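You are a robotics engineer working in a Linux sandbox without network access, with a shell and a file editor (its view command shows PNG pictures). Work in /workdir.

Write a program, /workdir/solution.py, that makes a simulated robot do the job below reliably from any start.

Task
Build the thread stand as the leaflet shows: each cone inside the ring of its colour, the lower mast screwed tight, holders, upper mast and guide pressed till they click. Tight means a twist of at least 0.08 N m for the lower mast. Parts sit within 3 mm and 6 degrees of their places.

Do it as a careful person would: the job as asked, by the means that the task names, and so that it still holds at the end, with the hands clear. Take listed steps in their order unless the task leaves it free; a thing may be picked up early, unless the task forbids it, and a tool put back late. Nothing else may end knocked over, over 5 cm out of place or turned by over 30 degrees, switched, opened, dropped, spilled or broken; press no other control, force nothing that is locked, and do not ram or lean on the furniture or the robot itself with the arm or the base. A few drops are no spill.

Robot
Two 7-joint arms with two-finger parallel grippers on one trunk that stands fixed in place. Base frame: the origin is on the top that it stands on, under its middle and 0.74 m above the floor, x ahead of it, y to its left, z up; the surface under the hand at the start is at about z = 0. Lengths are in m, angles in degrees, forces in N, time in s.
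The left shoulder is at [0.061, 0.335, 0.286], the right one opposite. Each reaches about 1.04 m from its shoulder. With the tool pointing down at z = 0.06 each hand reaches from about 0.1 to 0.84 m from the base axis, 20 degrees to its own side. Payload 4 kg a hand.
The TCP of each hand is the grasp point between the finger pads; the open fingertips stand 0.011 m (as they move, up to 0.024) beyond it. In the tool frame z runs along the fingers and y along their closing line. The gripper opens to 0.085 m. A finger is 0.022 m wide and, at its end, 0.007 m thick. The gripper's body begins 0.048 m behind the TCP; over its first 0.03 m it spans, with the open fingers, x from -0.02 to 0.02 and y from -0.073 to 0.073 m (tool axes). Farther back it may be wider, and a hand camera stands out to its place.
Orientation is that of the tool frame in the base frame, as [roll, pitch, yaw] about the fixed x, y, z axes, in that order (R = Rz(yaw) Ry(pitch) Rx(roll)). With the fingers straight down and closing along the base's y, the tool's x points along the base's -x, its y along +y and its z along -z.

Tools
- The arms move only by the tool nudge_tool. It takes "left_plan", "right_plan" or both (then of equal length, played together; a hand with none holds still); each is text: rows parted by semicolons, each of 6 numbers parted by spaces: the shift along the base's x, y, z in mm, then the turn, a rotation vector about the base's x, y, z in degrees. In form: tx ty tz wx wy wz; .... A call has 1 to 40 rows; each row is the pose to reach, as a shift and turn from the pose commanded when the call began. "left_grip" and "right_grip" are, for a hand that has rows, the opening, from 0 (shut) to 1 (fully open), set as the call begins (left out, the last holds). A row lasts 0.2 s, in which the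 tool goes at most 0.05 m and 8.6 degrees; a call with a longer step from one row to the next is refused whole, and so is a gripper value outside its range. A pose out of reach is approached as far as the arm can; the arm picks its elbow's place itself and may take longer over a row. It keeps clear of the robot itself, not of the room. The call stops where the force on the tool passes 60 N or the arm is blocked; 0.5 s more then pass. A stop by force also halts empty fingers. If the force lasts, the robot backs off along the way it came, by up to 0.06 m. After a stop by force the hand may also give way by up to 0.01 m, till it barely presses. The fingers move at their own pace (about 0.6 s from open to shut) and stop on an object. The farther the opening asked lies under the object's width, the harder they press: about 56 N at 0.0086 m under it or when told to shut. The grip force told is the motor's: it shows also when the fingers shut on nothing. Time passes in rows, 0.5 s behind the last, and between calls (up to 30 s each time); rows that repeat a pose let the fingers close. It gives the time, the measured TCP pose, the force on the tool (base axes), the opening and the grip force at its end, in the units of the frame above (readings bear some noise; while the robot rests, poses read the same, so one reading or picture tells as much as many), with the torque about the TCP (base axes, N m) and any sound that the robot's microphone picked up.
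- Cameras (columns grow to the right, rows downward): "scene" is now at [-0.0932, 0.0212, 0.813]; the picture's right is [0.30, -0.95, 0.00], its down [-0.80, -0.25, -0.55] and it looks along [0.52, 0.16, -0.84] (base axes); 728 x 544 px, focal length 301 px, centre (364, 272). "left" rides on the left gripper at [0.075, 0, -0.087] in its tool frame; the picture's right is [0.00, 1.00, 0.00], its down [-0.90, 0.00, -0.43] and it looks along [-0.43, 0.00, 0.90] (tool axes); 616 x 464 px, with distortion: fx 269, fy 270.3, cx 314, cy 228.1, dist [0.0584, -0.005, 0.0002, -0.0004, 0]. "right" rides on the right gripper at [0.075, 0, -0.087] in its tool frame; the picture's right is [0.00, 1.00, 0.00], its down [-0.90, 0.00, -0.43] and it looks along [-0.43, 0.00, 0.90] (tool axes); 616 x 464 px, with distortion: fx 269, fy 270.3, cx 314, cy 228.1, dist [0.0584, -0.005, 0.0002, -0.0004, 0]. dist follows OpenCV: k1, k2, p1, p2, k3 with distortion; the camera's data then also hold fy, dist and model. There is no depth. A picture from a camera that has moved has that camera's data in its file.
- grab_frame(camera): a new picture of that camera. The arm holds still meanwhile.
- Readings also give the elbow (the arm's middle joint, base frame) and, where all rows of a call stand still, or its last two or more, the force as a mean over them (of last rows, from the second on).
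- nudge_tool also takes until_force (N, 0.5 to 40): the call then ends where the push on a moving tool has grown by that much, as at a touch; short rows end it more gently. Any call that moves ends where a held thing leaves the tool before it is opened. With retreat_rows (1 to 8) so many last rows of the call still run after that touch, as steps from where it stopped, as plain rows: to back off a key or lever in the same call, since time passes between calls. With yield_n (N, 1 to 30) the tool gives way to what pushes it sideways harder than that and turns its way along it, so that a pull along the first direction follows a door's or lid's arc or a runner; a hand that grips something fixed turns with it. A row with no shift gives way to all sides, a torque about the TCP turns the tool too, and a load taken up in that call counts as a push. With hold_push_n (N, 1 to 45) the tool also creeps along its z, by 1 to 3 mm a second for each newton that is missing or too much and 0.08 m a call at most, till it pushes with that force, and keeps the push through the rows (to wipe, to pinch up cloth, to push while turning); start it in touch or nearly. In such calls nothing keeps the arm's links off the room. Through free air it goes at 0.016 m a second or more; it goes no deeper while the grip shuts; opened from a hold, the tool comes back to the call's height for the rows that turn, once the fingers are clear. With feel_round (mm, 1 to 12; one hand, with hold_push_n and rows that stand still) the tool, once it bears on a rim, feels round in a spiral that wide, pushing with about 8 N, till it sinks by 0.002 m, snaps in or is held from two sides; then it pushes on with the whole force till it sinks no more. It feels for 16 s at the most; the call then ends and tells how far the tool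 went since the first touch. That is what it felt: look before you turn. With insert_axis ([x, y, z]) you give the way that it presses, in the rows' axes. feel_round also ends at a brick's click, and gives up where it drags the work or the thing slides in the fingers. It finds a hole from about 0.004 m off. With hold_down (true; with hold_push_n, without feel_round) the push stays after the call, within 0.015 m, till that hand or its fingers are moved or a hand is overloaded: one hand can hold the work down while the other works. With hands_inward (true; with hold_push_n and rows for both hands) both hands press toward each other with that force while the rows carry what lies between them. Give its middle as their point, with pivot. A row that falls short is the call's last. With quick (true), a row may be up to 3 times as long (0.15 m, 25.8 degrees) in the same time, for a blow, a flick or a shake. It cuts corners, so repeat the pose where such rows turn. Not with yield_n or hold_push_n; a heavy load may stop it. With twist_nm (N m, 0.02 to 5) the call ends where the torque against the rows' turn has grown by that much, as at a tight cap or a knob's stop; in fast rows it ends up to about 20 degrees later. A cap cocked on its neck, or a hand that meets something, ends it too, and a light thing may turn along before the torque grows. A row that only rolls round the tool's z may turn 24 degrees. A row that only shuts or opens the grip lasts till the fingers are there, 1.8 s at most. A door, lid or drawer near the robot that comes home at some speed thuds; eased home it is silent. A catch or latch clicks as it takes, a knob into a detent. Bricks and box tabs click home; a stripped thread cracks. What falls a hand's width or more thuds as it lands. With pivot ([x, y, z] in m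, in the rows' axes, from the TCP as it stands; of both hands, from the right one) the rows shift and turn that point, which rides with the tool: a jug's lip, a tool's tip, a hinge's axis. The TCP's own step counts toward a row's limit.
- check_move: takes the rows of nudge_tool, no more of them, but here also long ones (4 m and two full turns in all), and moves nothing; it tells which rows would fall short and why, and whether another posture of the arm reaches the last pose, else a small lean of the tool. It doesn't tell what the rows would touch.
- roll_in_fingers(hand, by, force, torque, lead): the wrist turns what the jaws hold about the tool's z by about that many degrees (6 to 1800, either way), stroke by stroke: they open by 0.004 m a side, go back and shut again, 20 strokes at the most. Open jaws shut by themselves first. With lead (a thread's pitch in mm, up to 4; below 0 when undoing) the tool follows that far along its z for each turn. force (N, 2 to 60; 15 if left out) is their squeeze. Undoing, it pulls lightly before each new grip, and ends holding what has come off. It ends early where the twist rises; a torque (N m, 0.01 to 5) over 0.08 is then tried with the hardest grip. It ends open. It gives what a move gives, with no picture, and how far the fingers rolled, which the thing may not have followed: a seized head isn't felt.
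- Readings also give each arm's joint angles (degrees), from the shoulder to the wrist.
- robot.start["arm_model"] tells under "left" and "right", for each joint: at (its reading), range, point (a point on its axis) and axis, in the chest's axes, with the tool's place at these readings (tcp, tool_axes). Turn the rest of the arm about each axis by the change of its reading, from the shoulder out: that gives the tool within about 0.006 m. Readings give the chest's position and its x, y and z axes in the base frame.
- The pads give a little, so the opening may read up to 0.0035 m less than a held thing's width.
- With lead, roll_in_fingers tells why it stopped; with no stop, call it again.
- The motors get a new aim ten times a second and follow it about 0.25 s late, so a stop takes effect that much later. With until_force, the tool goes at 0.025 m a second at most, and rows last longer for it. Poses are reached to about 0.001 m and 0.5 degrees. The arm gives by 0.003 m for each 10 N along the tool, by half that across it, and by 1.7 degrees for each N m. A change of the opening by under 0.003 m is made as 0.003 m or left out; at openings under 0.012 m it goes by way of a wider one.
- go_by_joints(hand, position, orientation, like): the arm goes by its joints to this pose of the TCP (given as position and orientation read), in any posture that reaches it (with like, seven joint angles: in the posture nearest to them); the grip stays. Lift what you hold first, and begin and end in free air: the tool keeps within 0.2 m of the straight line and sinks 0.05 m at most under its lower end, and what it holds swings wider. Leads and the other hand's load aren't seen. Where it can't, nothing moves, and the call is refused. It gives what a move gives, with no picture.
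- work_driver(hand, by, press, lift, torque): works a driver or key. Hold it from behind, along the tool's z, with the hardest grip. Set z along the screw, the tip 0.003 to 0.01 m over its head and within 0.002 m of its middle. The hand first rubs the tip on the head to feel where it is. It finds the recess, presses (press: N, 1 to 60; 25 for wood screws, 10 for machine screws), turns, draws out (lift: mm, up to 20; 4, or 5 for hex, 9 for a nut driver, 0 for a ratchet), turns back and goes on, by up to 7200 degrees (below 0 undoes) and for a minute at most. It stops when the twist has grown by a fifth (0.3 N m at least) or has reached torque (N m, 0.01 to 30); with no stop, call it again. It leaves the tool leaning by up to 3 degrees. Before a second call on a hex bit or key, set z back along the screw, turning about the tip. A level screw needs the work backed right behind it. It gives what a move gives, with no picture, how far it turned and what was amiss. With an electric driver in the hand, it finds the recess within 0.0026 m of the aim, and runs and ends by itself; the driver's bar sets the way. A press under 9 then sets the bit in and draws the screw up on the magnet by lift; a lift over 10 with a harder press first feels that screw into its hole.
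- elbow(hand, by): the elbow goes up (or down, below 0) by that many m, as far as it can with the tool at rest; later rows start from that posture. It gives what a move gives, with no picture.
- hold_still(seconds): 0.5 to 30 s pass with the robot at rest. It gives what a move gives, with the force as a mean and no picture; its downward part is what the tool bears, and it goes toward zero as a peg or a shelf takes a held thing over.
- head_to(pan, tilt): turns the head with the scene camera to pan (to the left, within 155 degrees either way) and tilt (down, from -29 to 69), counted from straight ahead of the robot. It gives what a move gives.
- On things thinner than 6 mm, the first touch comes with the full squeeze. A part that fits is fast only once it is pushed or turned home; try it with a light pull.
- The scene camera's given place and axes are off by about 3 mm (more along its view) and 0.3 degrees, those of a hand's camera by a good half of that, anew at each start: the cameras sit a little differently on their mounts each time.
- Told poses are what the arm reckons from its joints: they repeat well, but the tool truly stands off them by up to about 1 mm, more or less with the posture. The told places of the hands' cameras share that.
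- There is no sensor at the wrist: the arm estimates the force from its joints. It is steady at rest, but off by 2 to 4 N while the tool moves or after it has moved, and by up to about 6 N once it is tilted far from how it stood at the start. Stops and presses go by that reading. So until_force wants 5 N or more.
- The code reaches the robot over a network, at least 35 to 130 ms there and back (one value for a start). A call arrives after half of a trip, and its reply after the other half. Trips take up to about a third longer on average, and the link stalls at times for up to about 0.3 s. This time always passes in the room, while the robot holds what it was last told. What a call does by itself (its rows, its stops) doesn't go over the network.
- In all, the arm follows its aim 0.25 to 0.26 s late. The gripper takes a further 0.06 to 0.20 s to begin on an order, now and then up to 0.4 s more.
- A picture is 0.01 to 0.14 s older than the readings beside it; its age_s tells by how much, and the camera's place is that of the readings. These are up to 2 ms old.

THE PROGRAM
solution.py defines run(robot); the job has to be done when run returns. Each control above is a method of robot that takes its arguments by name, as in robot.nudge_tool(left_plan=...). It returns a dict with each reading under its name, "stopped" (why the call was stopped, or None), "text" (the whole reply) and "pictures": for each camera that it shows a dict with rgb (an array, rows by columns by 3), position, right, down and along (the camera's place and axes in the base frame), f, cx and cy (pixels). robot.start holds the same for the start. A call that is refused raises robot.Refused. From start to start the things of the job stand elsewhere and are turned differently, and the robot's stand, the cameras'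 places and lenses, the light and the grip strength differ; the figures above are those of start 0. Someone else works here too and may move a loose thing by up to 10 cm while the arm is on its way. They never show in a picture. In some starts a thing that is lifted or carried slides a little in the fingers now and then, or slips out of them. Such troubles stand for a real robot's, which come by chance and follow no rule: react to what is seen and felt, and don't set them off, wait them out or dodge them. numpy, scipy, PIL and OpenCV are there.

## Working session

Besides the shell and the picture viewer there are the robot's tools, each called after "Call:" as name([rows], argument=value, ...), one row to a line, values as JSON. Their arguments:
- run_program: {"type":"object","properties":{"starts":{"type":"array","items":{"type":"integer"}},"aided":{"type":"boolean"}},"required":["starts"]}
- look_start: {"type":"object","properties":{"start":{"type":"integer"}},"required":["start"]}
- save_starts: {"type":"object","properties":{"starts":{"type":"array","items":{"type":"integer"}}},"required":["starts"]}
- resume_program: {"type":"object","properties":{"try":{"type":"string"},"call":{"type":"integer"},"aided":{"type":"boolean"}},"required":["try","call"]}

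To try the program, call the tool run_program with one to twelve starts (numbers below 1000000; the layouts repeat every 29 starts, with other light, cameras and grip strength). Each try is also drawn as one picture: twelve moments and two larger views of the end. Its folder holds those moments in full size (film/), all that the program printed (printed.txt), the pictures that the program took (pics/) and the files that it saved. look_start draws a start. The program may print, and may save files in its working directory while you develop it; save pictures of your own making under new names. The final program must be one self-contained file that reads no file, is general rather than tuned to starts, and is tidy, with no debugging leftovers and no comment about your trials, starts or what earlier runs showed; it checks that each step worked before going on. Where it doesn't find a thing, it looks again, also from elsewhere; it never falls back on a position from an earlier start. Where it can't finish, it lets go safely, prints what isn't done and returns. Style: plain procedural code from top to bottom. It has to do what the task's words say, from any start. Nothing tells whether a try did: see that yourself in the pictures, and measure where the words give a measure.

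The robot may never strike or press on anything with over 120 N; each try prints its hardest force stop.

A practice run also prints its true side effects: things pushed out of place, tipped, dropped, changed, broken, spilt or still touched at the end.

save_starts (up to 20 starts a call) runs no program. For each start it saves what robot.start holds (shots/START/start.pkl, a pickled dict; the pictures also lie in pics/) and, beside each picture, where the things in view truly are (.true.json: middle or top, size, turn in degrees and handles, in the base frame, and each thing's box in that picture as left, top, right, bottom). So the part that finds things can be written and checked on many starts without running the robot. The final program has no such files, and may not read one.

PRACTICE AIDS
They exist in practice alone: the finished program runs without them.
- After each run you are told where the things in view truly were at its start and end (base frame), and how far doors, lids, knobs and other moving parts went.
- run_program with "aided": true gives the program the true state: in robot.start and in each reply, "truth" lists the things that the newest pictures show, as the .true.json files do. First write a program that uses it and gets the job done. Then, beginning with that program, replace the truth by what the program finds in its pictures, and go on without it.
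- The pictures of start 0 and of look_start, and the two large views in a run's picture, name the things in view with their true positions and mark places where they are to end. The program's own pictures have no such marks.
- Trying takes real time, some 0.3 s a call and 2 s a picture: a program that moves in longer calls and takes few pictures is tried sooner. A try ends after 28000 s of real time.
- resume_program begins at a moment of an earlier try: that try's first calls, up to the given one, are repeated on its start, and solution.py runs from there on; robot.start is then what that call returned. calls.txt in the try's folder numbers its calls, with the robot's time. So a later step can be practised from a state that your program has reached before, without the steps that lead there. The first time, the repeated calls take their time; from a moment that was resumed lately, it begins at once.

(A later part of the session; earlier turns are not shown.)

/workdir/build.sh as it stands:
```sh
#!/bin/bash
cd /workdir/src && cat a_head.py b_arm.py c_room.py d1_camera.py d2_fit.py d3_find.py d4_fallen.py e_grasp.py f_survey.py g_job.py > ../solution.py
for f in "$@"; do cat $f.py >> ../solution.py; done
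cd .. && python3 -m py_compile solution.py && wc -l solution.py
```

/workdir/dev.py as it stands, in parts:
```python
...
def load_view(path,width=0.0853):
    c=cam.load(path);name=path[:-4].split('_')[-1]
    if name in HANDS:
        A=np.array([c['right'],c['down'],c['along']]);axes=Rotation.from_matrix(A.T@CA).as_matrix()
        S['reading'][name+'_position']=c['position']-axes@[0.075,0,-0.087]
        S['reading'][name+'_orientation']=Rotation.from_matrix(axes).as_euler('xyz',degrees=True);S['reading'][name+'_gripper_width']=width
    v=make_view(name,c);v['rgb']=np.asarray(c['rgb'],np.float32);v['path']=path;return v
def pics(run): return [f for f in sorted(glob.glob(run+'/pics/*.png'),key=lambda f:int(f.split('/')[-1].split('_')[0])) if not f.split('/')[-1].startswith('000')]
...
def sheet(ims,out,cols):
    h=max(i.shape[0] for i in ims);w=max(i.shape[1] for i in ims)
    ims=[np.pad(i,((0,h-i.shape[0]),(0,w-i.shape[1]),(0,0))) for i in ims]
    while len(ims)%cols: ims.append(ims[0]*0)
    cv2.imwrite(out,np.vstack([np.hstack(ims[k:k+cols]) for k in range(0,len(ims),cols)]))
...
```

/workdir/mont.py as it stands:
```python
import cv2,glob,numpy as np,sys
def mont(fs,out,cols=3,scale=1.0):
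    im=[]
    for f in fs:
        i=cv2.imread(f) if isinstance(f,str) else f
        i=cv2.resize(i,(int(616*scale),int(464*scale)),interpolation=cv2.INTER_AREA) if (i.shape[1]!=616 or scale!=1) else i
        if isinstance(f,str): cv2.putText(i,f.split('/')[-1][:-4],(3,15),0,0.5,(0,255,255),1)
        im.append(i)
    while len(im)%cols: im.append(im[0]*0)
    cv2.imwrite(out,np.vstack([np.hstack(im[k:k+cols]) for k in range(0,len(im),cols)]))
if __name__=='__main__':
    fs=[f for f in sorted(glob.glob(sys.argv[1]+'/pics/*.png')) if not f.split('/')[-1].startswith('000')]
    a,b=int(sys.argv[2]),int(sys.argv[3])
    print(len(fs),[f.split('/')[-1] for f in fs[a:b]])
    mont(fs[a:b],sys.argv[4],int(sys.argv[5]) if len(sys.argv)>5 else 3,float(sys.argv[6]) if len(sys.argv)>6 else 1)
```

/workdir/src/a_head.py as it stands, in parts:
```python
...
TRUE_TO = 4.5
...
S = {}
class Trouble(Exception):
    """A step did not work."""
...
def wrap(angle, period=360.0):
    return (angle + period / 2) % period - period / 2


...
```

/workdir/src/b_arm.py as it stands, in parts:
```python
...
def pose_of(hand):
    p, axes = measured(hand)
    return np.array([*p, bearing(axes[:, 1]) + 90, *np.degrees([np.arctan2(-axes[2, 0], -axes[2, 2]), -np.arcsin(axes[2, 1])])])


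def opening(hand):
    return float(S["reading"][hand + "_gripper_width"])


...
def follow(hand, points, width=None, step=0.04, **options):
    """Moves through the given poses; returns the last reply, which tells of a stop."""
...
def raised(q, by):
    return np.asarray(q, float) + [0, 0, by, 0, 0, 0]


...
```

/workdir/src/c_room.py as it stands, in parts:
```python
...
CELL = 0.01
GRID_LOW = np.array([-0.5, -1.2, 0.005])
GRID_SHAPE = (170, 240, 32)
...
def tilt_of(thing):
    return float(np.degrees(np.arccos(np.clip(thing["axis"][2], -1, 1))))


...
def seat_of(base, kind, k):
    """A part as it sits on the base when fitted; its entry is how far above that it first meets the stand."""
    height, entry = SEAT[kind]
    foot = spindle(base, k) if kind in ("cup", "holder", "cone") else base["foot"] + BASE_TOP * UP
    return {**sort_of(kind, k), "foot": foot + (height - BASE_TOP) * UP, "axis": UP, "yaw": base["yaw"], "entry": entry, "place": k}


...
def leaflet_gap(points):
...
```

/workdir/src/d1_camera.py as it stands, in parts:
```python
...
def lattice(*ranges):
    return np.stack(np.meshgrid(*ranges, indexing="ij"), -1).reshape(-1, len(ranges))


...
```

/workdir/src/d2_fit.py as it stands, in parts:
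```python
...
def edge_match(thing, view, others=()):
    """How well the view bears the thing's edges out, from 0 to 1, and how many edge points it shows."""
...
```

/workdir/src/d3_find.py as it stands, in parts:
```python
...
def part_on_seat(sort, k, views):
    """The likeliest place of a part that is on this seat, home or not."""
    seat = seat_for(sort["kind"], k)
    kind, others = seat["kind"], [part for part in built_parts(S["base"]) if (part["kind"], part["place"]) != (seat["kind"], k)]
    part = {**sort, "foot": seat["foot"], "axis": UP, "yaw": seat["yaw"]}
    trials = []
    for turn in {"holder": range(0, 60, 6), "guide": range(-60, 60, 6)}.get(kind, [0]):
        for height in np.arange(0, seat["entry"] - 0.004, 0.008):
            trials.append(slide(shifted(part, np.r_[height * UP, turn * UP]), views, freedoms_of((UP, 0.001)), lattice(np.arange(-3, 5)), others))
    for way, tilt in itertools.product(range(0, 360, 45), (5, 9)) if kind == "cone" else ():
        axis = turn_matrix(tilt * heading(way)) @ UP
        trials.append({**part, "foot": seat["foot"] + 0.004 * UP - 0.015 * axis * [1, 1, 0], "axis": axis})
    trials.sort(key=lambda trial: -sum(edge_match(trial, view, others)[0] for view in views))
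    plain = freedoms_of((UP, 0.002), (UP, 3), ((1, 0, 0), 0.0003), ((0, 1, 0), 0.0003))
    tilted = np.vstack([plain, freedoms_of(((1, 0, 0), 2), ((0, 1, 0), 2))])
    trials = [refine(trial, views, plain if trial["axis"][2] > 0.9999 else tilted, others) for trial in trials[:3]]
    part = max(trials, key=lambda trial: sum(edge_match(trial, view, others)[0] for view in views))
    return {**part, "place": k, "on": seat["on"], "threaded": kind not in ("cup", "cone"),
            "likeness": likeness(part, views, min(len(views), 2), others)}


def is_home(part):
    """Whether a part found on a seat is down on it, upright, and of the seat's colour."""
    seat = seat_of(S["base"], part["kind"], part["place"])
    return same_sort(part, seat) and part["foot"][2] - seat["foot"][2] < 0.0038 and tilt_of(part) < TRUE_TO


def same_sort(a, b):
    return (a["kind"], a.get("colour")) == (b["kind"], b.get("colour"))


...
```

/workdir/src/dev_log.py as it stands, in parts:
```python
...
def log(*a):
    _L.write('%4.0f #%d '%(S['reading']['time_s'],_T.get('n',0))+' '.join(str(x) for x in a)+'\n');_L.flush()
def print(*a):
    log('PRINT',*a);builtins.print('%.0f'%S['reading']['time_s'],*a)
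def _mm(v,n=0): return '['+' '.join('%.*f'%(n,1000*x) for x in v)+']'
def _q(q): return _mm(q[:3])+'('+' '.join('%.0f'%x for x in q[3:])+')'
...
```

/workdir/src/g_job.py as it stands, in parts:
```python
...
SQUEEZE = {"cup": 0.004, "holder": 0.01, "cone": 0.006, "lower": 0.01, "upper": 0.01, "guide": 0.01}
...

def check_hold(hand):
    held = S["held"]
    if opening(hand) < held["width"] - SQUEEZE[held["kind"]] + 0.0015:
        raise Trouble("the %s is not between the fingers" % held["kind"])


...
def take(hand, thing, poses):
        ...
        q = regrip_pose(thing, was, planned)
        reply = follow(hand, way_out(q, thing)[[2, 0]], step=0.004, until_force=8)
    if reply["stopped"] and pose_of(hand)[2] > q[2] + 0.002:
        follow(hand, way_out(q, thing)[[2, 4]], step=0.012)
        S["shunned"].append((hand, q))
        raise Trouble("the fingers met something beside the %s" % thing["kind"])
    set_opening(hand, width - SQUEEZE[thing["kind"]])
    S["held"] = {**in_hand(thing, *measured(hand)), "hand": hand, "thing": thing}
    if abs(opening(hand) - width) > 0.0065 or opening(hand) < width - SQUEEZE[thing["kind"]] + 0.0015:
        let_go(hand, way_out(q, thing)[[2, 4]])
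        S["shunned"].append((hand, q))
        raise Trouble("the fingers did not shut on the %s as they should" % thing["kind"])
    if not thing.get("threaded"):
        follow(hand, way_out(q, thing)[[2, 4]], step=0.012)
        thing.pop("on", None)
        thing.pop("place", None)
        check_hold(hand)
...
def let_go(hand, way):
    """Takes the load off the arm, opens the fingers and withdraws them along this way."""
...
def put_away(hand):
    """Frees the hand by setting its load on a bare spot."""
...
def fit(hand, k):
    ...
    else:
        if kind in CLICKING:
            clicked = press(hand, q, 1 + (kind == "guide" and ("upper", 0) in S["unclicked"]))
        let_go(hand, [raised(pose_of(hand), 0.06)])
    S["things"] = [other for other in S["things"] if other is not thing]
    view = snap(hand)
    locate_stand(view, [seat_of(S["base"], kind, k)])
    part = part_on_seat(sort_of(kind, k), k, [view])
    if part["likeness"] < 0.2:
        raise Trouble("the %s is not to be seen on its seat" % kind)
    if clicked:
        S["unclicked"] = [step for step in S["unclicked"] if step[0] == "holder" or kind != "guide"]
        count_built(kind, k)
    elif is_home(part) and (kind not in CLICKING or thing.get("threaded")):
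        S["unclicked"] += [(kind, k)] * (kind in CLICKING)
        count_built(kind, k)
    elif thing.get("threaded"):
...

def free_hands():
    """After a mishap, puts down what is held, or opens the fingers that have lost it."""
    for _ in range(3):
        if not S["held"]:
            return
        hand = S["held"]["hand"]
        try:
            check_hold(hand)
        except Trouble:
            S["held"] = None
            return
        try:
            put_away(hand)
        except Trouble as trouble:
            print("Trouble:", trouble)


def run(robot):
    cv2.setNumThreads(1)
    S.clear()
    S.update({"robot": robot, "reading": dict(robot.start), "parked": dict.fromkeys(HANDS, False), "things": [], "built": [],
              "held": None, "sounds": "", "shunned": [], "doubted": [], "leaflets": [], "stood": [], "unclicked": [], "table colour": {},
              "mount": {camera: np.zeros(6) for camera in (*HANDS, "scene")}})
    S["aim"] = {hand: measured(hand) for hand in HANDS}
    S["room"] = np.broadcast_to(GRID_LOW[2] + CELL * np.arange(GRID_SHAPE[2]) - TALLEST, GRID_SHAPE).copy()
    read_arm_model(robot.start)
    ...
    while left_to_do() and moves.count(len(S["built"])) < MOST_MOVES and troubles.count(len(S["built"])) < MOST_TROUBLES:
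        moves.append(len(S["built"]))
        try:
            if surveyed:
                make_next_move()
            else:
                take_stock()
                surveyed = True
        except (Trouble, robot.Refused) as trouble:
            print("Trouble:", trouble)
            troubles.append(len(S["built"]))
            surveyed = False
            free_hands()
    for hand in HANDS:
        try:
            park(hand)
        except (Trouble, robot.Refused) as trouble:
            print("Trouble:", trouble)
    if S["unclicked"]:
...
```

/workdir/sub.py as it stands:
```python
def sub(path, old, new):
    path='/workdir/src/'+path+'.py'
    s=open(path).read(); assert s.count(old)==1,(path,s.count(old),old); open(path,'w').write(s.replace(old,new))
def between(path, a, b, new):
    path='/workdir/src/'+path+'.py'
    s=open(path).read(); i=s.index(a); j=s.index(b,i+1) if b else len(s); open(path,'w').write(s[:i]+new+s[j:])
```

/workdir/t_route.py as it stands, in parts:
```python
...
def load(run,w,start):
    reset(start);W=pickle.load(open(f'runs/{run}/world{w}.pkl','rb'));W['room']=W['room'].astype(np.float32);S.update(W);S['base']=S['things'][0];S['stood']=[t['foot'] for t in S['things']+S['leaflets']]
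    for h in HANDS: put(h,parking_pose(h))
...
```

View /workdir/tmp/a.png

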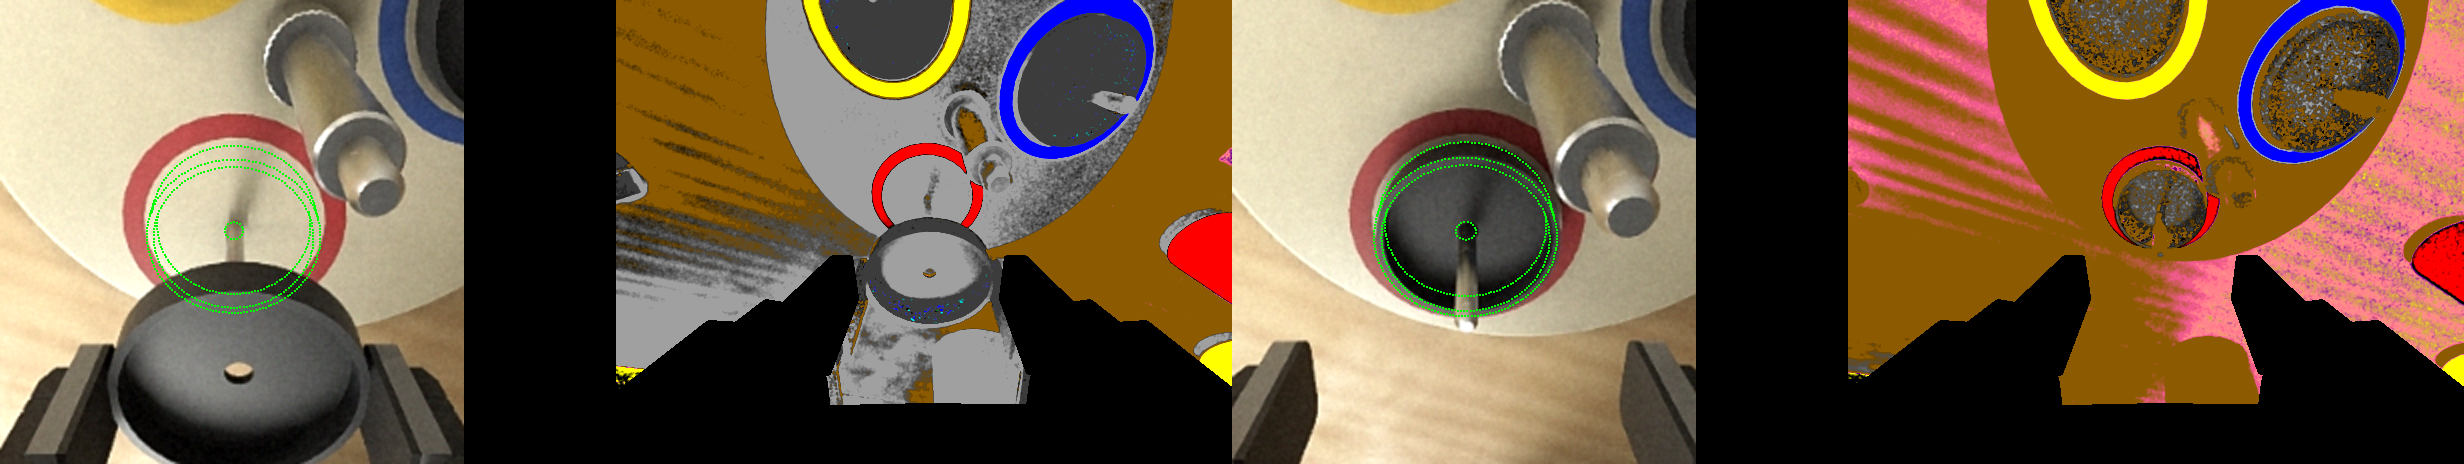

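```bash
cd /workdir && cat > q.py <<'E'
from t_route import *
def mark_bulk(v): pass
import dev
dev.mark_bulk=lambda v:None;dev.edge_maps=lambda v:None
for run,n in (('023_start24',24),('023_start7',7),('022_start25',25),('023_start27',27),('021_start18',18),('020_start16',16)):
    load(run,1,n);out={}
    for f in pics('runs/'+run)[:75]:
        v=load_view(f,0.06);c=v['camera']
        if c in S['table colour']: out.setdefault(c,[]).append('%d/%d'%tuple(np.array(S['table colour'][c])*100))
    for c in out:
        if c!='scene': print(run,c,' '.join(out[c]))
E
python3 q.py
```

```text
023_start24 left 20/35 13/29 14/31 16/33 20/35 19/34 20/34 19/34 20/34 20/34 20/34 20/34 20/36 13/27 14/30 15/31 15/31 13/28 13/28 14/30 15/31 14/30 20/34 20/34 19/34 16/32 19/34 15/31 15/31 15/31 15/31 15/31 21/36 21/37 20/35 14/31 15/32 20/35 19/34 20/35 14/31 14/30 14/30 14/29 14/30 21/36 14/30
023_start24 right 23/37 18/31 23/36 23/36 23/36 23/36 22/35 23/36 23/36 23/36 23/36 23/36 23/36 13/19 13/18 23/36 23/36 23/36 23/37
023_start7 left 21/31 21/31 22/32 22/32 22/31 20/29 21/30 21/31 21/31 21/31 22/32 22/32 22/31 20/29 20/29 20/29 21/31 21/31 21/31 21/31 21/31 20/29
023_start7 right 15/29 14/28 14/28 14/28 14/28 14/28 14/28 14/28 14/28 14/28 14/29 14/29 14/28 14/27 14/28 15/29 15/29 14/28 14/28 14/28 14/29 14/28 14/28 14/28 13/27 14/28 14/28 14/28 14/28 14/28 14/29 14/28 14/28 14/28 14/27 14/27 14/27 15/30 15/30 14/28 14/28 14/27 15/29 14/28
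022_start25 right 16/27 17/29 16/27 17/29 17/29 17/29 16/27 17/29 17/29 17/28 17/29 17/29 17/29 17/29 17/29 17/29 17/29 15/26 15/26
022_start25 left 15/28 14/26 14/25 15/29 15/29 14/27 14/26 14/27 15/28 14/27 14/27 15/28 16/30 16/31 15/28 14/26 14/25 15/29 15/29 16/30 16/30 16/30 15/30 16/31 16/31 14/27 14/27 14/26 15/29 15/29 14/27 15/28 15/28 15/29 15/29 15/27 15/27 15/27 15/29 15/29 14/26 14/26 14/26 15/28 15/28 14/26 15/28
023_start27 left 12/25 12/25 11/23 12/24 12/25 13/26 13/26 13/26 13/26 12/25 12/25 12/24 11/24 11/22 12/24 11/22
023_start27 right 14/24 14/25 15/27 15/27 13/23 14/23 14/24 14/25 16/28 15/27 15/27 13/23 13/22 14/25 14/25 14/25 13/21 13/21 15/26 15/27 15/27 16/28 16/28 16/28 16/28 16/28 14/24 14/24 13/23 13/22 13/22 13/22 13/22 15/27 15/27 14/24 14/23 14/24 14/24 14/24 14/25 14/25 14/25 15/27 15/27 13/22 13/22 13/22 14/25 14/25
021_start18 right 19/31 18/30 18/30 18/30 19/31 18/30 18/31 20/34 19/32 19/32 19/32 20/32 20/32 20/32 17/26 17/26 19/31 19/30 19/32 19/32 19/32 19/32 18/30 18/30 18/30 18/30 19/32 19/32 19/32 19/32 18/30 18/31 19/31 19/32 18/31 18/31 20/34 19/32 19/32 19/32
021_start18 left 10/25 10/26 11/27 9/24 8/22 9/23 9/24 9/24 10/25 10/26 10/26 10/26 9/25 9/24 9/23 9/24 9/24 10/25 10/26 11/26 9/25 9/24 9/24 9/25 9/25 9/25 9/23 10/25 10/26 10/26 10/26
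020_start16 left 14/28 14/27 15/29 14/28 15/29 15/29 15/29 14/27 14/27 13/27 14/28 13/27 13/27 14/28 13/26 13/27 13/26 13/27 13/27 13/26 13/26 13/26 14/28 14/28
020_start16 right 13/26 13/26 12/25 11/23 12/24 11/23 11/23 11/23 13/26 12/25 12/24 12/24 12/24 13/26 13/26 11/23 11/23 11/23 12/24 12/24 11/23 11/23 11/23 13/26 13/26 12/24 12/24 11/23 12/25 12/25 12/24 11/23 12/24 12/24 12/23 14/27 14/27 14/27 12/25
```

```bash
cd /workdir && cat > q.py <<'E'
from sub import *
sub('g_job','''    if part["likeness"] < 0.2:''','''    if part["likeness"] < 0.2 and edge_match(part, view, part["on"])[0] < 0.45:''')
sub('d3_find','''    return {**part, "place": k, "on": seat["on"], "threaded": kind not in ("cup", "cone"),
''','''    return {**part, "place": k, "on": seat["on"], "threaded": kind not in ("cup", "cone") and in_line(part),
''')
sub('d3_find','''def is_home(part):
    """Whether a part found on a seat is down on it, upright, and of the seat's colour."""
    seat = seat_of(S["base"], part["kind"], part["place"])
    return same_sort(part, seat) and part["foot"][2] - seat["foot"][2] < 0.0038 and tilt_of(part) < TRUE_TO
''','''def in_line(part):
    """Whether a part on its seat is turned as it must be: the guide's eyes belong over the spindles."""
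    return part["kind"] != "guide" or abs(wrap(part["yaw"] - S["base"]["yaw"], 120)) < TRUE_TO


def is_home(part):
    """Whether a part found on a seat is down on it, upright, in line, and of the seat's colour."""
    seat = seat_of(S["base"], part["kind"], part["place"])
    return same_sort(part, seat) and part["foot"][2] - seat["foot"][2] < 0.0038 and tilt_of(part) < TRUE_TO and in_line(part)
''')
between('g_job','def free_hands():','def run(robot)','''def free_hands():
    """After a mishap, puts down what is held: on a bare spot if it can, else on what is under it."""
    for tries_left in range(5, -1, -1):
        if not S["held"] or not holds(S["held"]["hand"]):
            break
        hand = S["held"]["hand"]
        try:
            if tries_left:
                put_away(hand)
            else:
                here = pose_of(hand)
                follow(hand, [raised(here, -here[2])], step=0.004, until_force=6)
                let_go(hand, [here])
        except (Trouble, S["robot"].Refused) as trouble:
            print("Trouble:", trouble)
    S["held"] = None


''')
sub('g_job','''def check_hold(hand):
    held = S["held"]
    if opening(hand) < held["width"] - SQUEEZE[held["kind"]] + 0.0015:
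        raise Trouble("the %s is not between the fingers" % held["kind"])
''','''def holds(hand):
    return opening(hand) > S["held"]["width"] - SQUEEZE[S["held"]["kind"]] + 0.0015


def check_hold(hand):
    if not holds(hand):
        raise Trouble("the %s is not between the fingers" % S["held"]["kind"])
''')
sub('g_job','''    if abs(opening(hand) - width) > 0.0065 or opening(hand) < width - SQUEEZE[thing["kind"]] + 0.0015:''','''    if abs(opening(hand) - width) > 0.0065 or not holds(hand):''')
sub('g_job','''        except (Trouble, robot.Refused) as trouble:
            print("Trouble:", trouble)
            troubles.append''','''        except (Trouble, robot.Refused, ValueError, IndexError) as trouble:
            print("Trouble:", trouble)
            troubles.append''')
sub('dev_log','''def print(*a):
    log('PRINT',*a);''','''def print(*a):
    if isinstance(a[-1],(ValueError,IndexError)): log('CAUGHT',traceback.format_exc())
    log('PRINT',*a);''')
E
python3 q.py && ./build.sh dev_log dev_drop
```

```text
2306 solution.py
```

Call:
run_program(starts=[32,38,43,48], aided=true)

```text
start 32: the program ran to its end; ended at 1389 s after 625 calls; force stops 1, the hardest at 92 N; side effects: none; picture: runs/024_start32/film.png
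truly, at the start (base frame, m): thread stand base middle [0.283, -0.137, 0.034], turned -91.0 degrees; cone cup middle [0.319, 0.129, 0.006], turned -60.0 degrees; red thread cone middle [0.361, -0.461, 0.05], turned 55.0 degrees; cone cup middle [0.133, 0.045, 0.006], turned -134.0 degrees; blue thread cone middle [0.453, -0.479, 0.05], turned 29.0 degrees; cone cup middle [0.341, 0.023, 0.006], turned -104.0 degrees; yellow thread cone middle [0.159, -0.365, 0.05], turned -85.0 degrees; cone holder middle [0.235, 0.143, 0.02], turned -155.0 degrees; cone holder middle [0.146, 0.189, 0.02], turned 107.0 degrees; cone holder middle [0.407, 0.211, 0.02], turned -49.0 degrees; lower mast middle [0.385, -0.358, 0.016], turned -102.0 degrees; upper mast middle [0.336, -0.346, 0.055], turned -80.0 degrees; thread guide middle [0.357, 0.342, 0.011], turned 70.0 degrees; thread stand leaflet middle [0.615, -0.232, 0.133], turned -90.0 degrees; music box leaflet middle [0.586, 0.215, 0.133], turned 90.0 degrees; peg block middle [0.332, -0.318, 0.011], turned -80.0 degrees
truly, at the end (base frame, m): thread stand base middle [0.283, -0.137, 0.034], turned -91.0 degrees; cone cup middle [0.319, 0.129, 0.006], turned -60.0 degrees; red thread cone middle [0.361, -0.461, 0.05], turned 55.0 degrees; cone cup middle [0.133, 0.045, 0.006], turned -134.0 degrees; blue thread cone middle [0.453, -0.479, 0.05], turned 29.0 degrees; cone cup middle [0.341, 0.023, 0.006], turned -104.0 degrees; yellow thread cone middle [0.159, -0.365, 0.05], turned -85.0 degrees; cone holder middle [0.235, 0.143, 0.02], turned -155.0 degrees; cone holder middle [0.146, 0.189, 0.02], turned 107.0 degrees; cone holder middle [0.407, 0.211, 0.02], turned -49.0 degrees; lower mast middle [0.34, -0.183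, 0.025], turned 44.0 degrees; upper mast middle [0.336, -0.346, 0.055], turned -80.0 degrees; thread guide middle [0.357, 0.342, 0.011], turned 70.0 degrees; small yellow t-shirt middle [0.176, -0.79, 0.034], its own corners (two of the hem, then the upper outer ends) [[0.08, -0.825, 0.007], [0.17, -0.831, 0.003], [0.245, -0.861, 0.002], [0.143, -0.695, 0.002]], the middle of its top edge [0.277, -0.753, 0.01], 23% lying open
283 Trouble: the left hand was stopped on its way: dropped on purpose
676 Trouble: no lower is to be seen
1138 Trouble: no lower is to be seen
1380 Trouble: the right hand was stopped on its way: stopped in row 28 (right hand): the force on the tool passed its limit at 92 N (the readings are from after the stop); the commanded pose is now the measured one
1388 Not done: [('lower', 0), ('cup', 0), ('cup', 1), ('cup', 2), ('holder', 0), ('holder', 1), ('holder', 2), ('cone', 0), ('cone', 1), ('cone', 2), ('upper', 0), ('guide', 0)]

start 38: the program ran to its end; ended at 2230 s after 1064 calls; force stops 0; side effects: none; picture: runs/024_start38/film.png
truly, at the start (base frame, m): thread stand base middle [0.4, 0.15, 0.034], turned 180.0 degrees; cone cup middle [0.769, 0.212, 0.006], turned 168.0 degrees; red thread cone middle [0.113, 0.03, 0.05], turned -127.0 degrees; cone cup middle [0.596, 0.208, 0.006], turned 158.0 degrees; blue thread cone middle [0.175, 0.372, 0.05], turned -127.0 degrees; cone cup middle [0.564, 0.027, 0.006], turned -171.0 degrees; yellow thread cone middle [0.176, 0.152, 0.05], turned 57.0 degrees; cone holder middle [0.68, 0.11, 0.02], turned 164.0 degrees; cone holder middle [0.61, 0.327, 0.02], turned 57.0 degrees; cone holder middle [0.649, 0.041, 0.02], turned 118.0 degrees; lower mast middle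 [0.335, 0.021, 0.01], turned 25.0 degrees; upper mast middle [0.196, 0.027, 0.055], turned 157.0 degrees; thread guide middle [0.812, 0.071, 0.011], turned 100.0 degrees; thread stand leaflet middle [0.29, -0.161, 0.133], turned 177.0 degrees; new comb middle [0.405, -0.324, 0.016], turned 0.0 degrees; music box leaflet middle [0.765, -0.137, 0.133], turned 0.0 degrees
truly, at the end (base frame, m): thread stand base middle [0.401, 0.151, 0.034], turned 179.0 degrees; cone cup middle [0.453, 0.12, 0.022], turned -35.0 degrees; red thread cone middle [0.113, 0.03, 0.05], turned -127.0 degrees; cone cup middle [0.401, 0.211, 0.022], turned 112.0 degrees; blue thread cone middle [0.175, 0.372, 0.05], turned -127.0 degrees; cone cup middle [0.349, 0.121, 0.022], turned -141.0 degrees; yellow thread cone middle [0.176, 0.152, 0.05], turned 57.0 degrees; cone holder middle [0.434, 0.161, 0.033], turned 86.0 degrees; cone holder middle [0.349, 0.121, 0.04], turned 70.0 degrees; cone holder middle [0.402, 0.211, 0.04], turned -130.0 degrees; lower mast middle [0.401, 0.151, 0.066], turned -108.0 degrees; upper mast middle [0.196, 0.027, 0.055], turned 157.0 degrees; thread guide middle [0.812, 0.071, 0.011], turned 100.0 degrees; motor middle [-0.115, -0.31, 0.018], turned 0.0 degrees; receiver middle [-0.058, -0.305, 0.009], turned 0.0 degrees
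202 Trouble: the lower is not between the fingers
287 Trouble: the left hand was stopped on its way: dropped on purpose
629 Trouble: the left hand was stopped on its way: dropped on purpose
799 Trouble: the left hand was stopped on its way: dropped on purpose
928 Trouble: the left hand was stopped on its way: dropped on purpose
1126 Trouble: the left hand was stopped on its way: dropped on purpose
1275 Trouble: the holder is no longer where it was
1474 Trouble: the left hand was stopped on its way: dropped on purpose
1836 Trouble: no grip leaves room to move the holder
1930 Trouble: no grip leaves room to move the holder
2071 Trouble: no grip leaves room to move the holder
2189 Trouble: no grip leaves room to move the holder
2230 Not done: [('holder', 2), ('cone', 0), ('cone', 1), ('cone', 2), ('upper', 0), ('guide', 0)]

start 43: the program ran to its end; ended at 2831 s after 1333 calls; force stops 0; side effects: none; picture: runs/024_start43/film.png
truly, at the start (base frame, m): thread stand base middle [0.306, -0.059, 0.034], turned -90.0 degrees; cone cup middle [0.161, 0.274, 0.006], turned -95.0 degrees; red thread cone middle [0.294, -0.284, 0.05], turned -46.0 degrees; cone cup middle [0.132, -0.003, 0.006], turned -123.0 degrees; blue thread cone middle [0.187, -0.211, 0.05], turned 98.0 degrees; cone cup middle [0.302, 0.117, 0.006], turned -52.0 degrees; yellow thread cone middle [0.18, -0.333, 0.05], turned -41.0 degrees; cone holder middle [0.405, 0.392, 0.02], turned 32.0 degrees; cone holder middle [0.421, 0.234, 0.02], turned -63.0 degrees; cone holder middle [0.083, 0.163, 0.02], turned -110.0 degrees; lower mast middle [0.445, -0.145, 0.01], turned -85.0 degrees; upper mast middle [0.395, -0.292, 0.055], turned -88.0 degrees; thread guide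 middle [0.279, 0.42, 0.011], turned 48.0 degrees; music box leaflet middle [0.586, 0.315, 0.133], turned 90.0 degrees; thread stand leaflet middle [0.59, -0.129, 0.133], turned -90.0 degrees; peg block middle [0.394, -0.264, 0.011], turned -88.0 degrees
truly, at the end (base frame, m): thread stand base middle [0.303, -0.053, 0.034], turned -89.0 degrees; cone cup middle [0.332, 0.0, 0.022], turned -61.0 degrees; red thread cone middle [0.242, -0.055, 0.07], turned -16.0 degrees; cone cup middle [0.334, -0.105, 0.022], turned 37.0 degrees; blue thread cone middle [0.248, 0.002, 0.037], turned 57.0 degrees; cone cup middle [0.243, -0.054, 0.022], turned -31.0 degrees; yellow thread cone middle [0.333, 0.0, 0.07], turned -81.0 degrees; cone holder middle [0.243, -0.054, 0.04], turned -160.0 degrees; cone holder middle [0.334, -0.104, 0.04], turned 90.0 degrees; lower mast middle [0.303, -0.053, 0.066], turned -53.0 degrees; upper mast middle [0.395, -0.292, 0.055], turned -88.0 degrees; thread guide middle [0.279, 0.42, 0.011], turned 48.0 degrees; small yellow t-shirt middle [0.176, -0.69, 0.034], its own corners (two of the hem, then the upper outer ends) [[0.08, -0.725, 0.007], [0.17, -0.731, 0.003], [0.245, -0.761, 0.002], [0.143, -0.595, 0.002]], the middle of its top edge [0.277, -0.653, 0.01], 23% lying open
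247 Trouble: the left hand was stopped on its way: dropped on purpose
560 Trouble: the right hand was stopped on its way: dropped on purpose
788 Trouble: the cup is no longer where it was
902 Trouble: the left hand was stopped on its way: dropped on purpose
1083 Trouble: the left hand was stopped on its way: dropped on purpose
1276 Trouble: the right hand was stopped on its way: dropped on purpose
1451 Trouble: the fingers did not shut on the holder as they should
1752 Trouble: the right hand was stopped on its way: dropped on purpose
1960 Trouble: the left hand was stopped on its way: dropped on purpose
2123 Trouble: the left hand was stopped on its way: dropped on purpose
2396 Trouble: the right hand was stopped on its way: dropped on purpose
2584 Trouble: no grip leaves room to move the cone
2680 Trouble: no grip leaves room to move the cone
2796 Trouble: no grip leaves room to move the cone
2831 Not done: [('cone', 1), ('upper', 0), ('guide', 0)]

start 48: the program ran to its end; ended at 2289 s after 1067 calls; force stops 0; side effects: none; picture: runs/024_start48/film.png
truly, at the start (base frame, m): thread stand base middle [0.35, 0.1, 0.034], turned 180.0 degrees; cone cup middle [0.703, 0.211, 0.006], turned 26.0 degrees; red thread cone middle [0.165, 0.296, 0.05], turned 129.0 degrees; cone cup middle [0.533, 0.307, 0.006], turned 147.0 degrees; blue thread cone middle [0.153, 0.143, 0.05], turned 137.0 degrees; cone cup middle [0.514, 0.014, 0.006], turned -92.0 degrees; yellow thread cone middle [0.032, 0.147, 0.05], turned 71.0 degrees; cone holder middle [0.623, 0.205, 0.02], turned -168.0 degrees; cone holder middle [0.667, 0.084, 0.02], turned 171.0 degrees; cone holder middle [0.502, 0.179, 0.02], turned 117.0 degrees; lower mast middle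 [0.274, 0.243, 0.01], turned 43.0 degrees; upper mast middle [0.134, 0.005, 0.055], turned -162.0 degrees; thread guide middle [0.827, 0.103, 0.011], turned -72.0 degrees; thread stand leaflet middle [0.259, -0.166, 0.133], turned -177.0 degrees; peg block middle [0.161, 0.014, 0.011], turned -162.0 degrees; music box leaflet middle [0.715, -0.186, 0.133], turned 0.0 degrees
truly, at the end (base frame, m): thread stand base middle [0.35, 0.1, 0.034], turned 180.0 degrees; cone cup middle [0.402, 0.07, 0.022], turned -35.0 degrees; red thread cone middle [0.351, 0.161, 0.07], turned 130.0 degrees; cone cup middle [0.351, 0.16, 0.022], turned 87.0 degrees; blue thread cone middle [0.299, 0.07, 0.07], turned 104.0 degrees; cone cup middle [0.299, 0.071, 0.022], turned -72.0 degrees; yellow thread cone middle [0.403, 0.07, 0.07], turned 61.0 degrees; lower mast middle [0.35, 0.1, 0.066], turned 56.0 degrees; upper mast middle [0.219, -0.06, 0.007], turned 87.0 degrees; thread guide middle [0.827, 0.103, 0.011], turned -72.0 degrees; receiver middle [-0.108, -0.355, 0.009], turned 0.0 degrees; motor middle [-0.165, -0.36, 0.018], turned 0.0 degrees
224 Trouble: the left hand was stopped on its way: dropped on purpose
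747 Trouble: the left hand was stopped on its way: dropped on purpose
943 Trouble: the left hand was stopped on its way: dropped on purpose
1172 Trouble: the left hand was stopped on its way: dropped on purpose
1410 Trouble: the right hand was stopped on its way: dropped on purpose
1568 Trouble: the right hand was stopped on its way: dropped on purpose
1856 Trouble: the left hand was stopped on its way: dropped on purpose
2035 Trouble: no grip leaves room to move the upper
2143 Trouble: no grip leaves room to move the upper
2258 Trouble: no grip leaves room to move the upper
2289 Not done: [('upper', 0), ('guide', 0)]
```

```bash
cd /workdir; grep -v "locate\|  hold\|  stand\|  sink" runs/024_start32/log.txt | cut -c1-250 | tail -32; tail -14 runs/024_start32/calls.txt; python3 - <<'E'
import glob
from mont import mont
fs=sorted(glob.glob('runs/024_start32/pics/*.png'),key=lambda f:int(f.split('/')[-1].split('_')[0]))
mont(fs[-6:],'tmp/a.png',3,0.8)
E
```

```text
 147 #68 PLAN lower 0 right [405 -366 30](337 30 8) [425 -273 12]lying cpu 4
 191 #86 PLAN lower 0 right [452 -221 28](59 27 0) [450 -230 0] 
 220 #104 PLAN lower 0 right [449 -230 84](10 0 0) seat 
 223 #105 PLAN lower 0 left [449 -230 84](300 0 0) seat 
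 283 #124 DROP lower [316 -155 51] from base 38
 283 #124 PRINT Trouble: the left hand was stopped on its way: dropped on purpose
 399 #184   close looks [('spot', 0, '[322 -162 20]'), ('lower', 0.26, '[223 145 -0]')] 8
 501 #231   close looks [('spot', 0, '[727 -97 20]'), ('lower', 0.3, '[519 -180 11]')] 8
 552 #247   close looks [('lower', 0.35, '[766 -107 98]')] 4
 632 #282 SURVEY cpu 102 MB 989 12 of 13 leaflets 1 []
 632 #282    TRUTH lower mast [340 -183 25] tilt 94 from base 74 MISSED
 676 #299   close looks [('patch', 0, '[340 -183 25]')] 4
 676 #299    pics 31 76 world 2
 676 #299 PRINT Trouble: no lower is to be seen
 735 #329   SEATED lower 0 0.07 h4.8 t0 False truth e[-57.5 46.5 40.4] tilt 0/94
 806 #372   close looks [('spot', 0, '[322 -162 20]'), ('lower', 0.26, '[221 145 -0]'), ('lower', 0.22, '[-21 -33 0]')] 12
 806 #372   SEATED lower 0 0.07 h4.8 t0 False truth e[-57.5 46.5 40.4] tilt 0/94
 889 #401   close looks [('lower', 0.28, '[11 393 12]'), ('lower', 0.28, '[57 -39 91]')] 8
 946 #418   close looks [('lower', 0.31, '[21 -300 -0]')] 4
1007 #448   close looks [('spot', 0, '[657 66 20]'), ('lower', 0.26, '[526 -458 12]')] 8
1077 #488   close looks [('spot', 0, '[610 331 20]'), ('lower', 0.3, '[553 -348 118]'), ('lower', 0.3, '[524 -208 13]')] 12
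1138 #504   close looks [('spot', 0, '[545 -234 20]')] 4
1138 #504 SURVEY cpu 175 MB 1241 12 of 13 leaflets 0 []
1138 #504    TRUTH lower mast [340 -183 25] tilt 94 from base 74 MISSED
1138 #504    pics 77 132 world 3
1138 #504 PRINT Trouble: no lower is to be seen
1218 #534   SEATED lower 0 0.04 h-2.4 t0 True truth e[-57.5 46.3 40.4] tilt 0/94
1302 #588   close looks [('spot', 0, '[323 -162 20]'), ('spot', 0, '[733 -97 20]'), ('lower', 0.24, '[222 146 -0]'), ('lower', 0.2, '[-36 -11 0]')] 16
1302 #588   SEATED lower 0 0.04 h-2.4 t0 True truth e[-57.5 46.3 40.4] tilt 0/94
1374 #622    * nudge_tool stopped in row 28 (right hand): the force on the tool passed its limit at 92 N (the readings are from after the stop); the commanded pose is now the m  
1380 #622 PRINT Trouble: the right hand was stopped on its way: stopped in row 28 (right hand): the force on the tool passed its limit at 92 N (the readings are from after the stop); the commanded pose is now the measured one
1388 #625 PRINT Not done: [('lower', 0), ('cup', 0), ('cup', 1), ('cup', 2), ('holder', 0), ('holder', 1), ('holder', 2), ('cone', 0), ('cone', 1), ('cone', 2), ('upper', 0), ('guide', 0)]
612 1367.3 s check_move
613 1370.2 s nudge_tool
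614 1370.3 s grab_frame
615 1370.5 s check_move
616 1371.9 s nudge_tool
617 1372.0 s grab_frame
618 1372.2 s check_move
619 1373.5 s nudge_tool
620 1373.6 s grab_frame
621 1373.8 s check_move
622 1380.0 s nudge_tool
623 1380.1 s check_move
624 1381.7 s nudge_tool
625 1388.5 s go_by_joints
```

View /workdir/tmp/a.png

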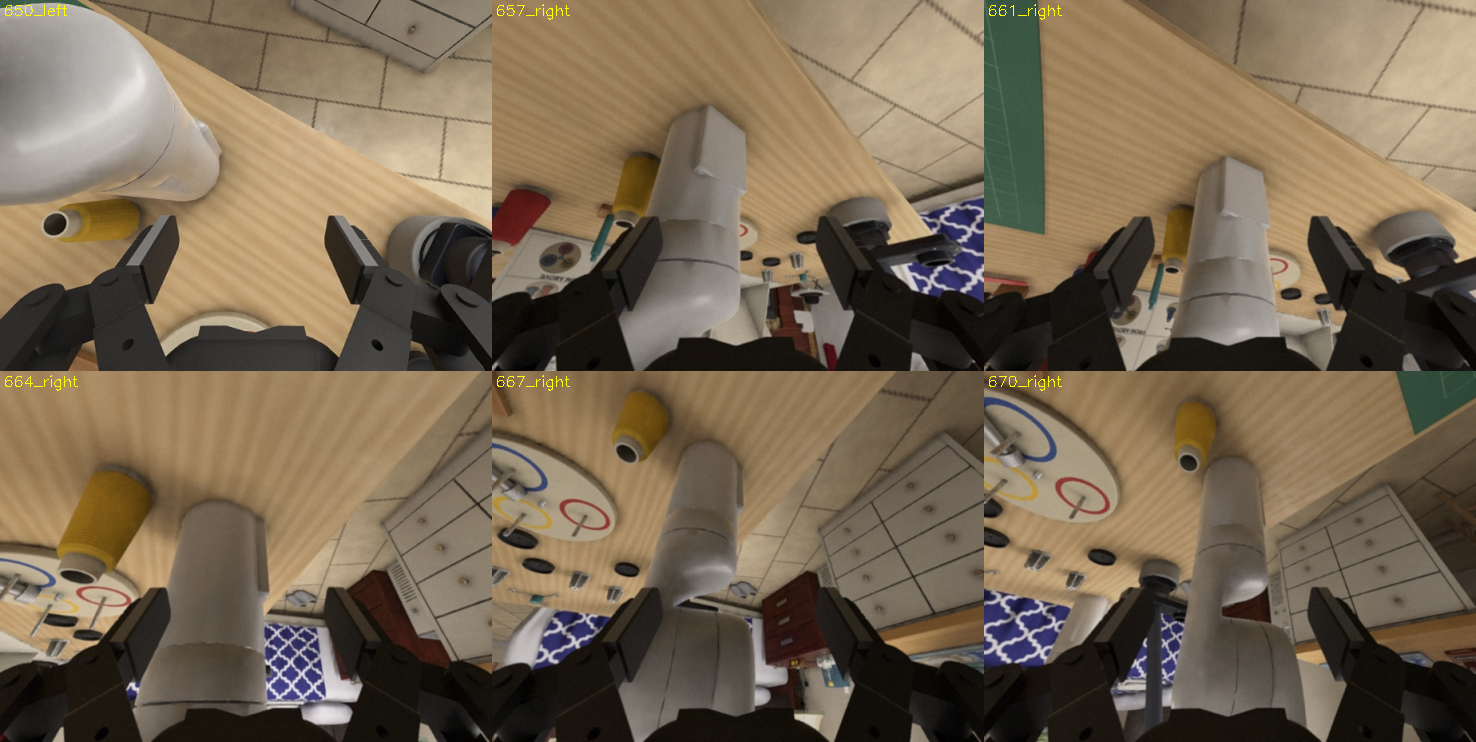

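```bash
cd /workdir && ls runs/024_start32 runs/024_start32/film; python3 - <<'E'
import glob
from mont import mont
fs=sorted(glob.glob('runs/024_start32/film/*.png'))
mont(fs[-4:],'tmp/a.png',2,1)
E
```

```text
runs/024_start32:
calls.txt
film
film.png
holds.pkl
log.txt
pics
printed.txt
solution.py
truths.pkl
world1.pkl
world2.pkl
world3.pkl

runs/024_start32/film:
00_0s.png
01_45s.png
02_88s.png
03_147s.png
04_212s.png
05_310s.png
06_499s.png
07_684s.png
08_911s.png
09_1107s.png
10_1231s.png
11_1389s.png
```

View /workdir/tmp/a.png

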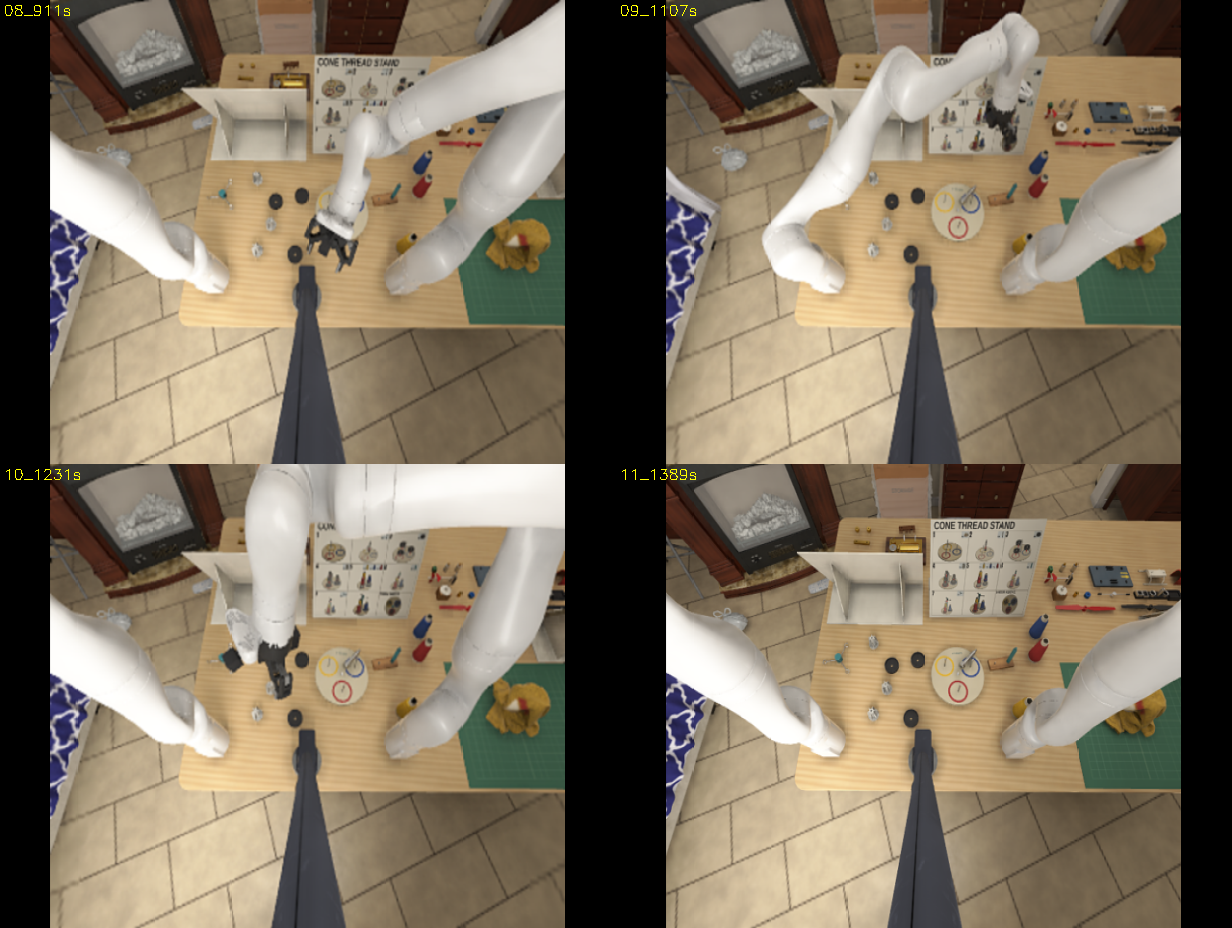

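```bash
cd /workdir && cat > q.py <<'E'
from t_route import *
ims=[]
for w in (1,2,3):
    load('024_start32',w,32);occ=S['room']<0
    h=np.where(occ.any(-1),32-np.argmax(occ[:,:,::-1],-1),0)
    im=cv2.applyColorMap((h*8).astype(np.uint8),cv2.COLORMAP_JET)
    cells=lattice(*[GRID_LOW[k]+CELL*np.arange(GRID_SHAPE[k]) for k in (0,1)],[0.]).reshape(170,240,3)
    im[leaflet_gap(cells)<0]=255
    ims.append(cv2.resize(im[30:150,30:200][::-1,::-1],None,fx=3.5,fy=3.5,interpolation=0));print([(l['foot'],l['yaw'],l['likeness']) for l in S['leaflets']])
sheet(ims,'tmp/a.png',3)
E
python3 q.py
```

```text
[(array([0.5864, 0.2147, 0.    ]), 89.73923801136287, np.float64(0.7245832430203237)), (array([ 0.616 , -0.2324,  0.    ]), -89.69167202030957, np.float64(0.6070961721281579))]
[(array([-0.0626,  0.9099,  0.    ]), -0.15593945647989524, np.float64(0.41428686652476354))]
[]
```

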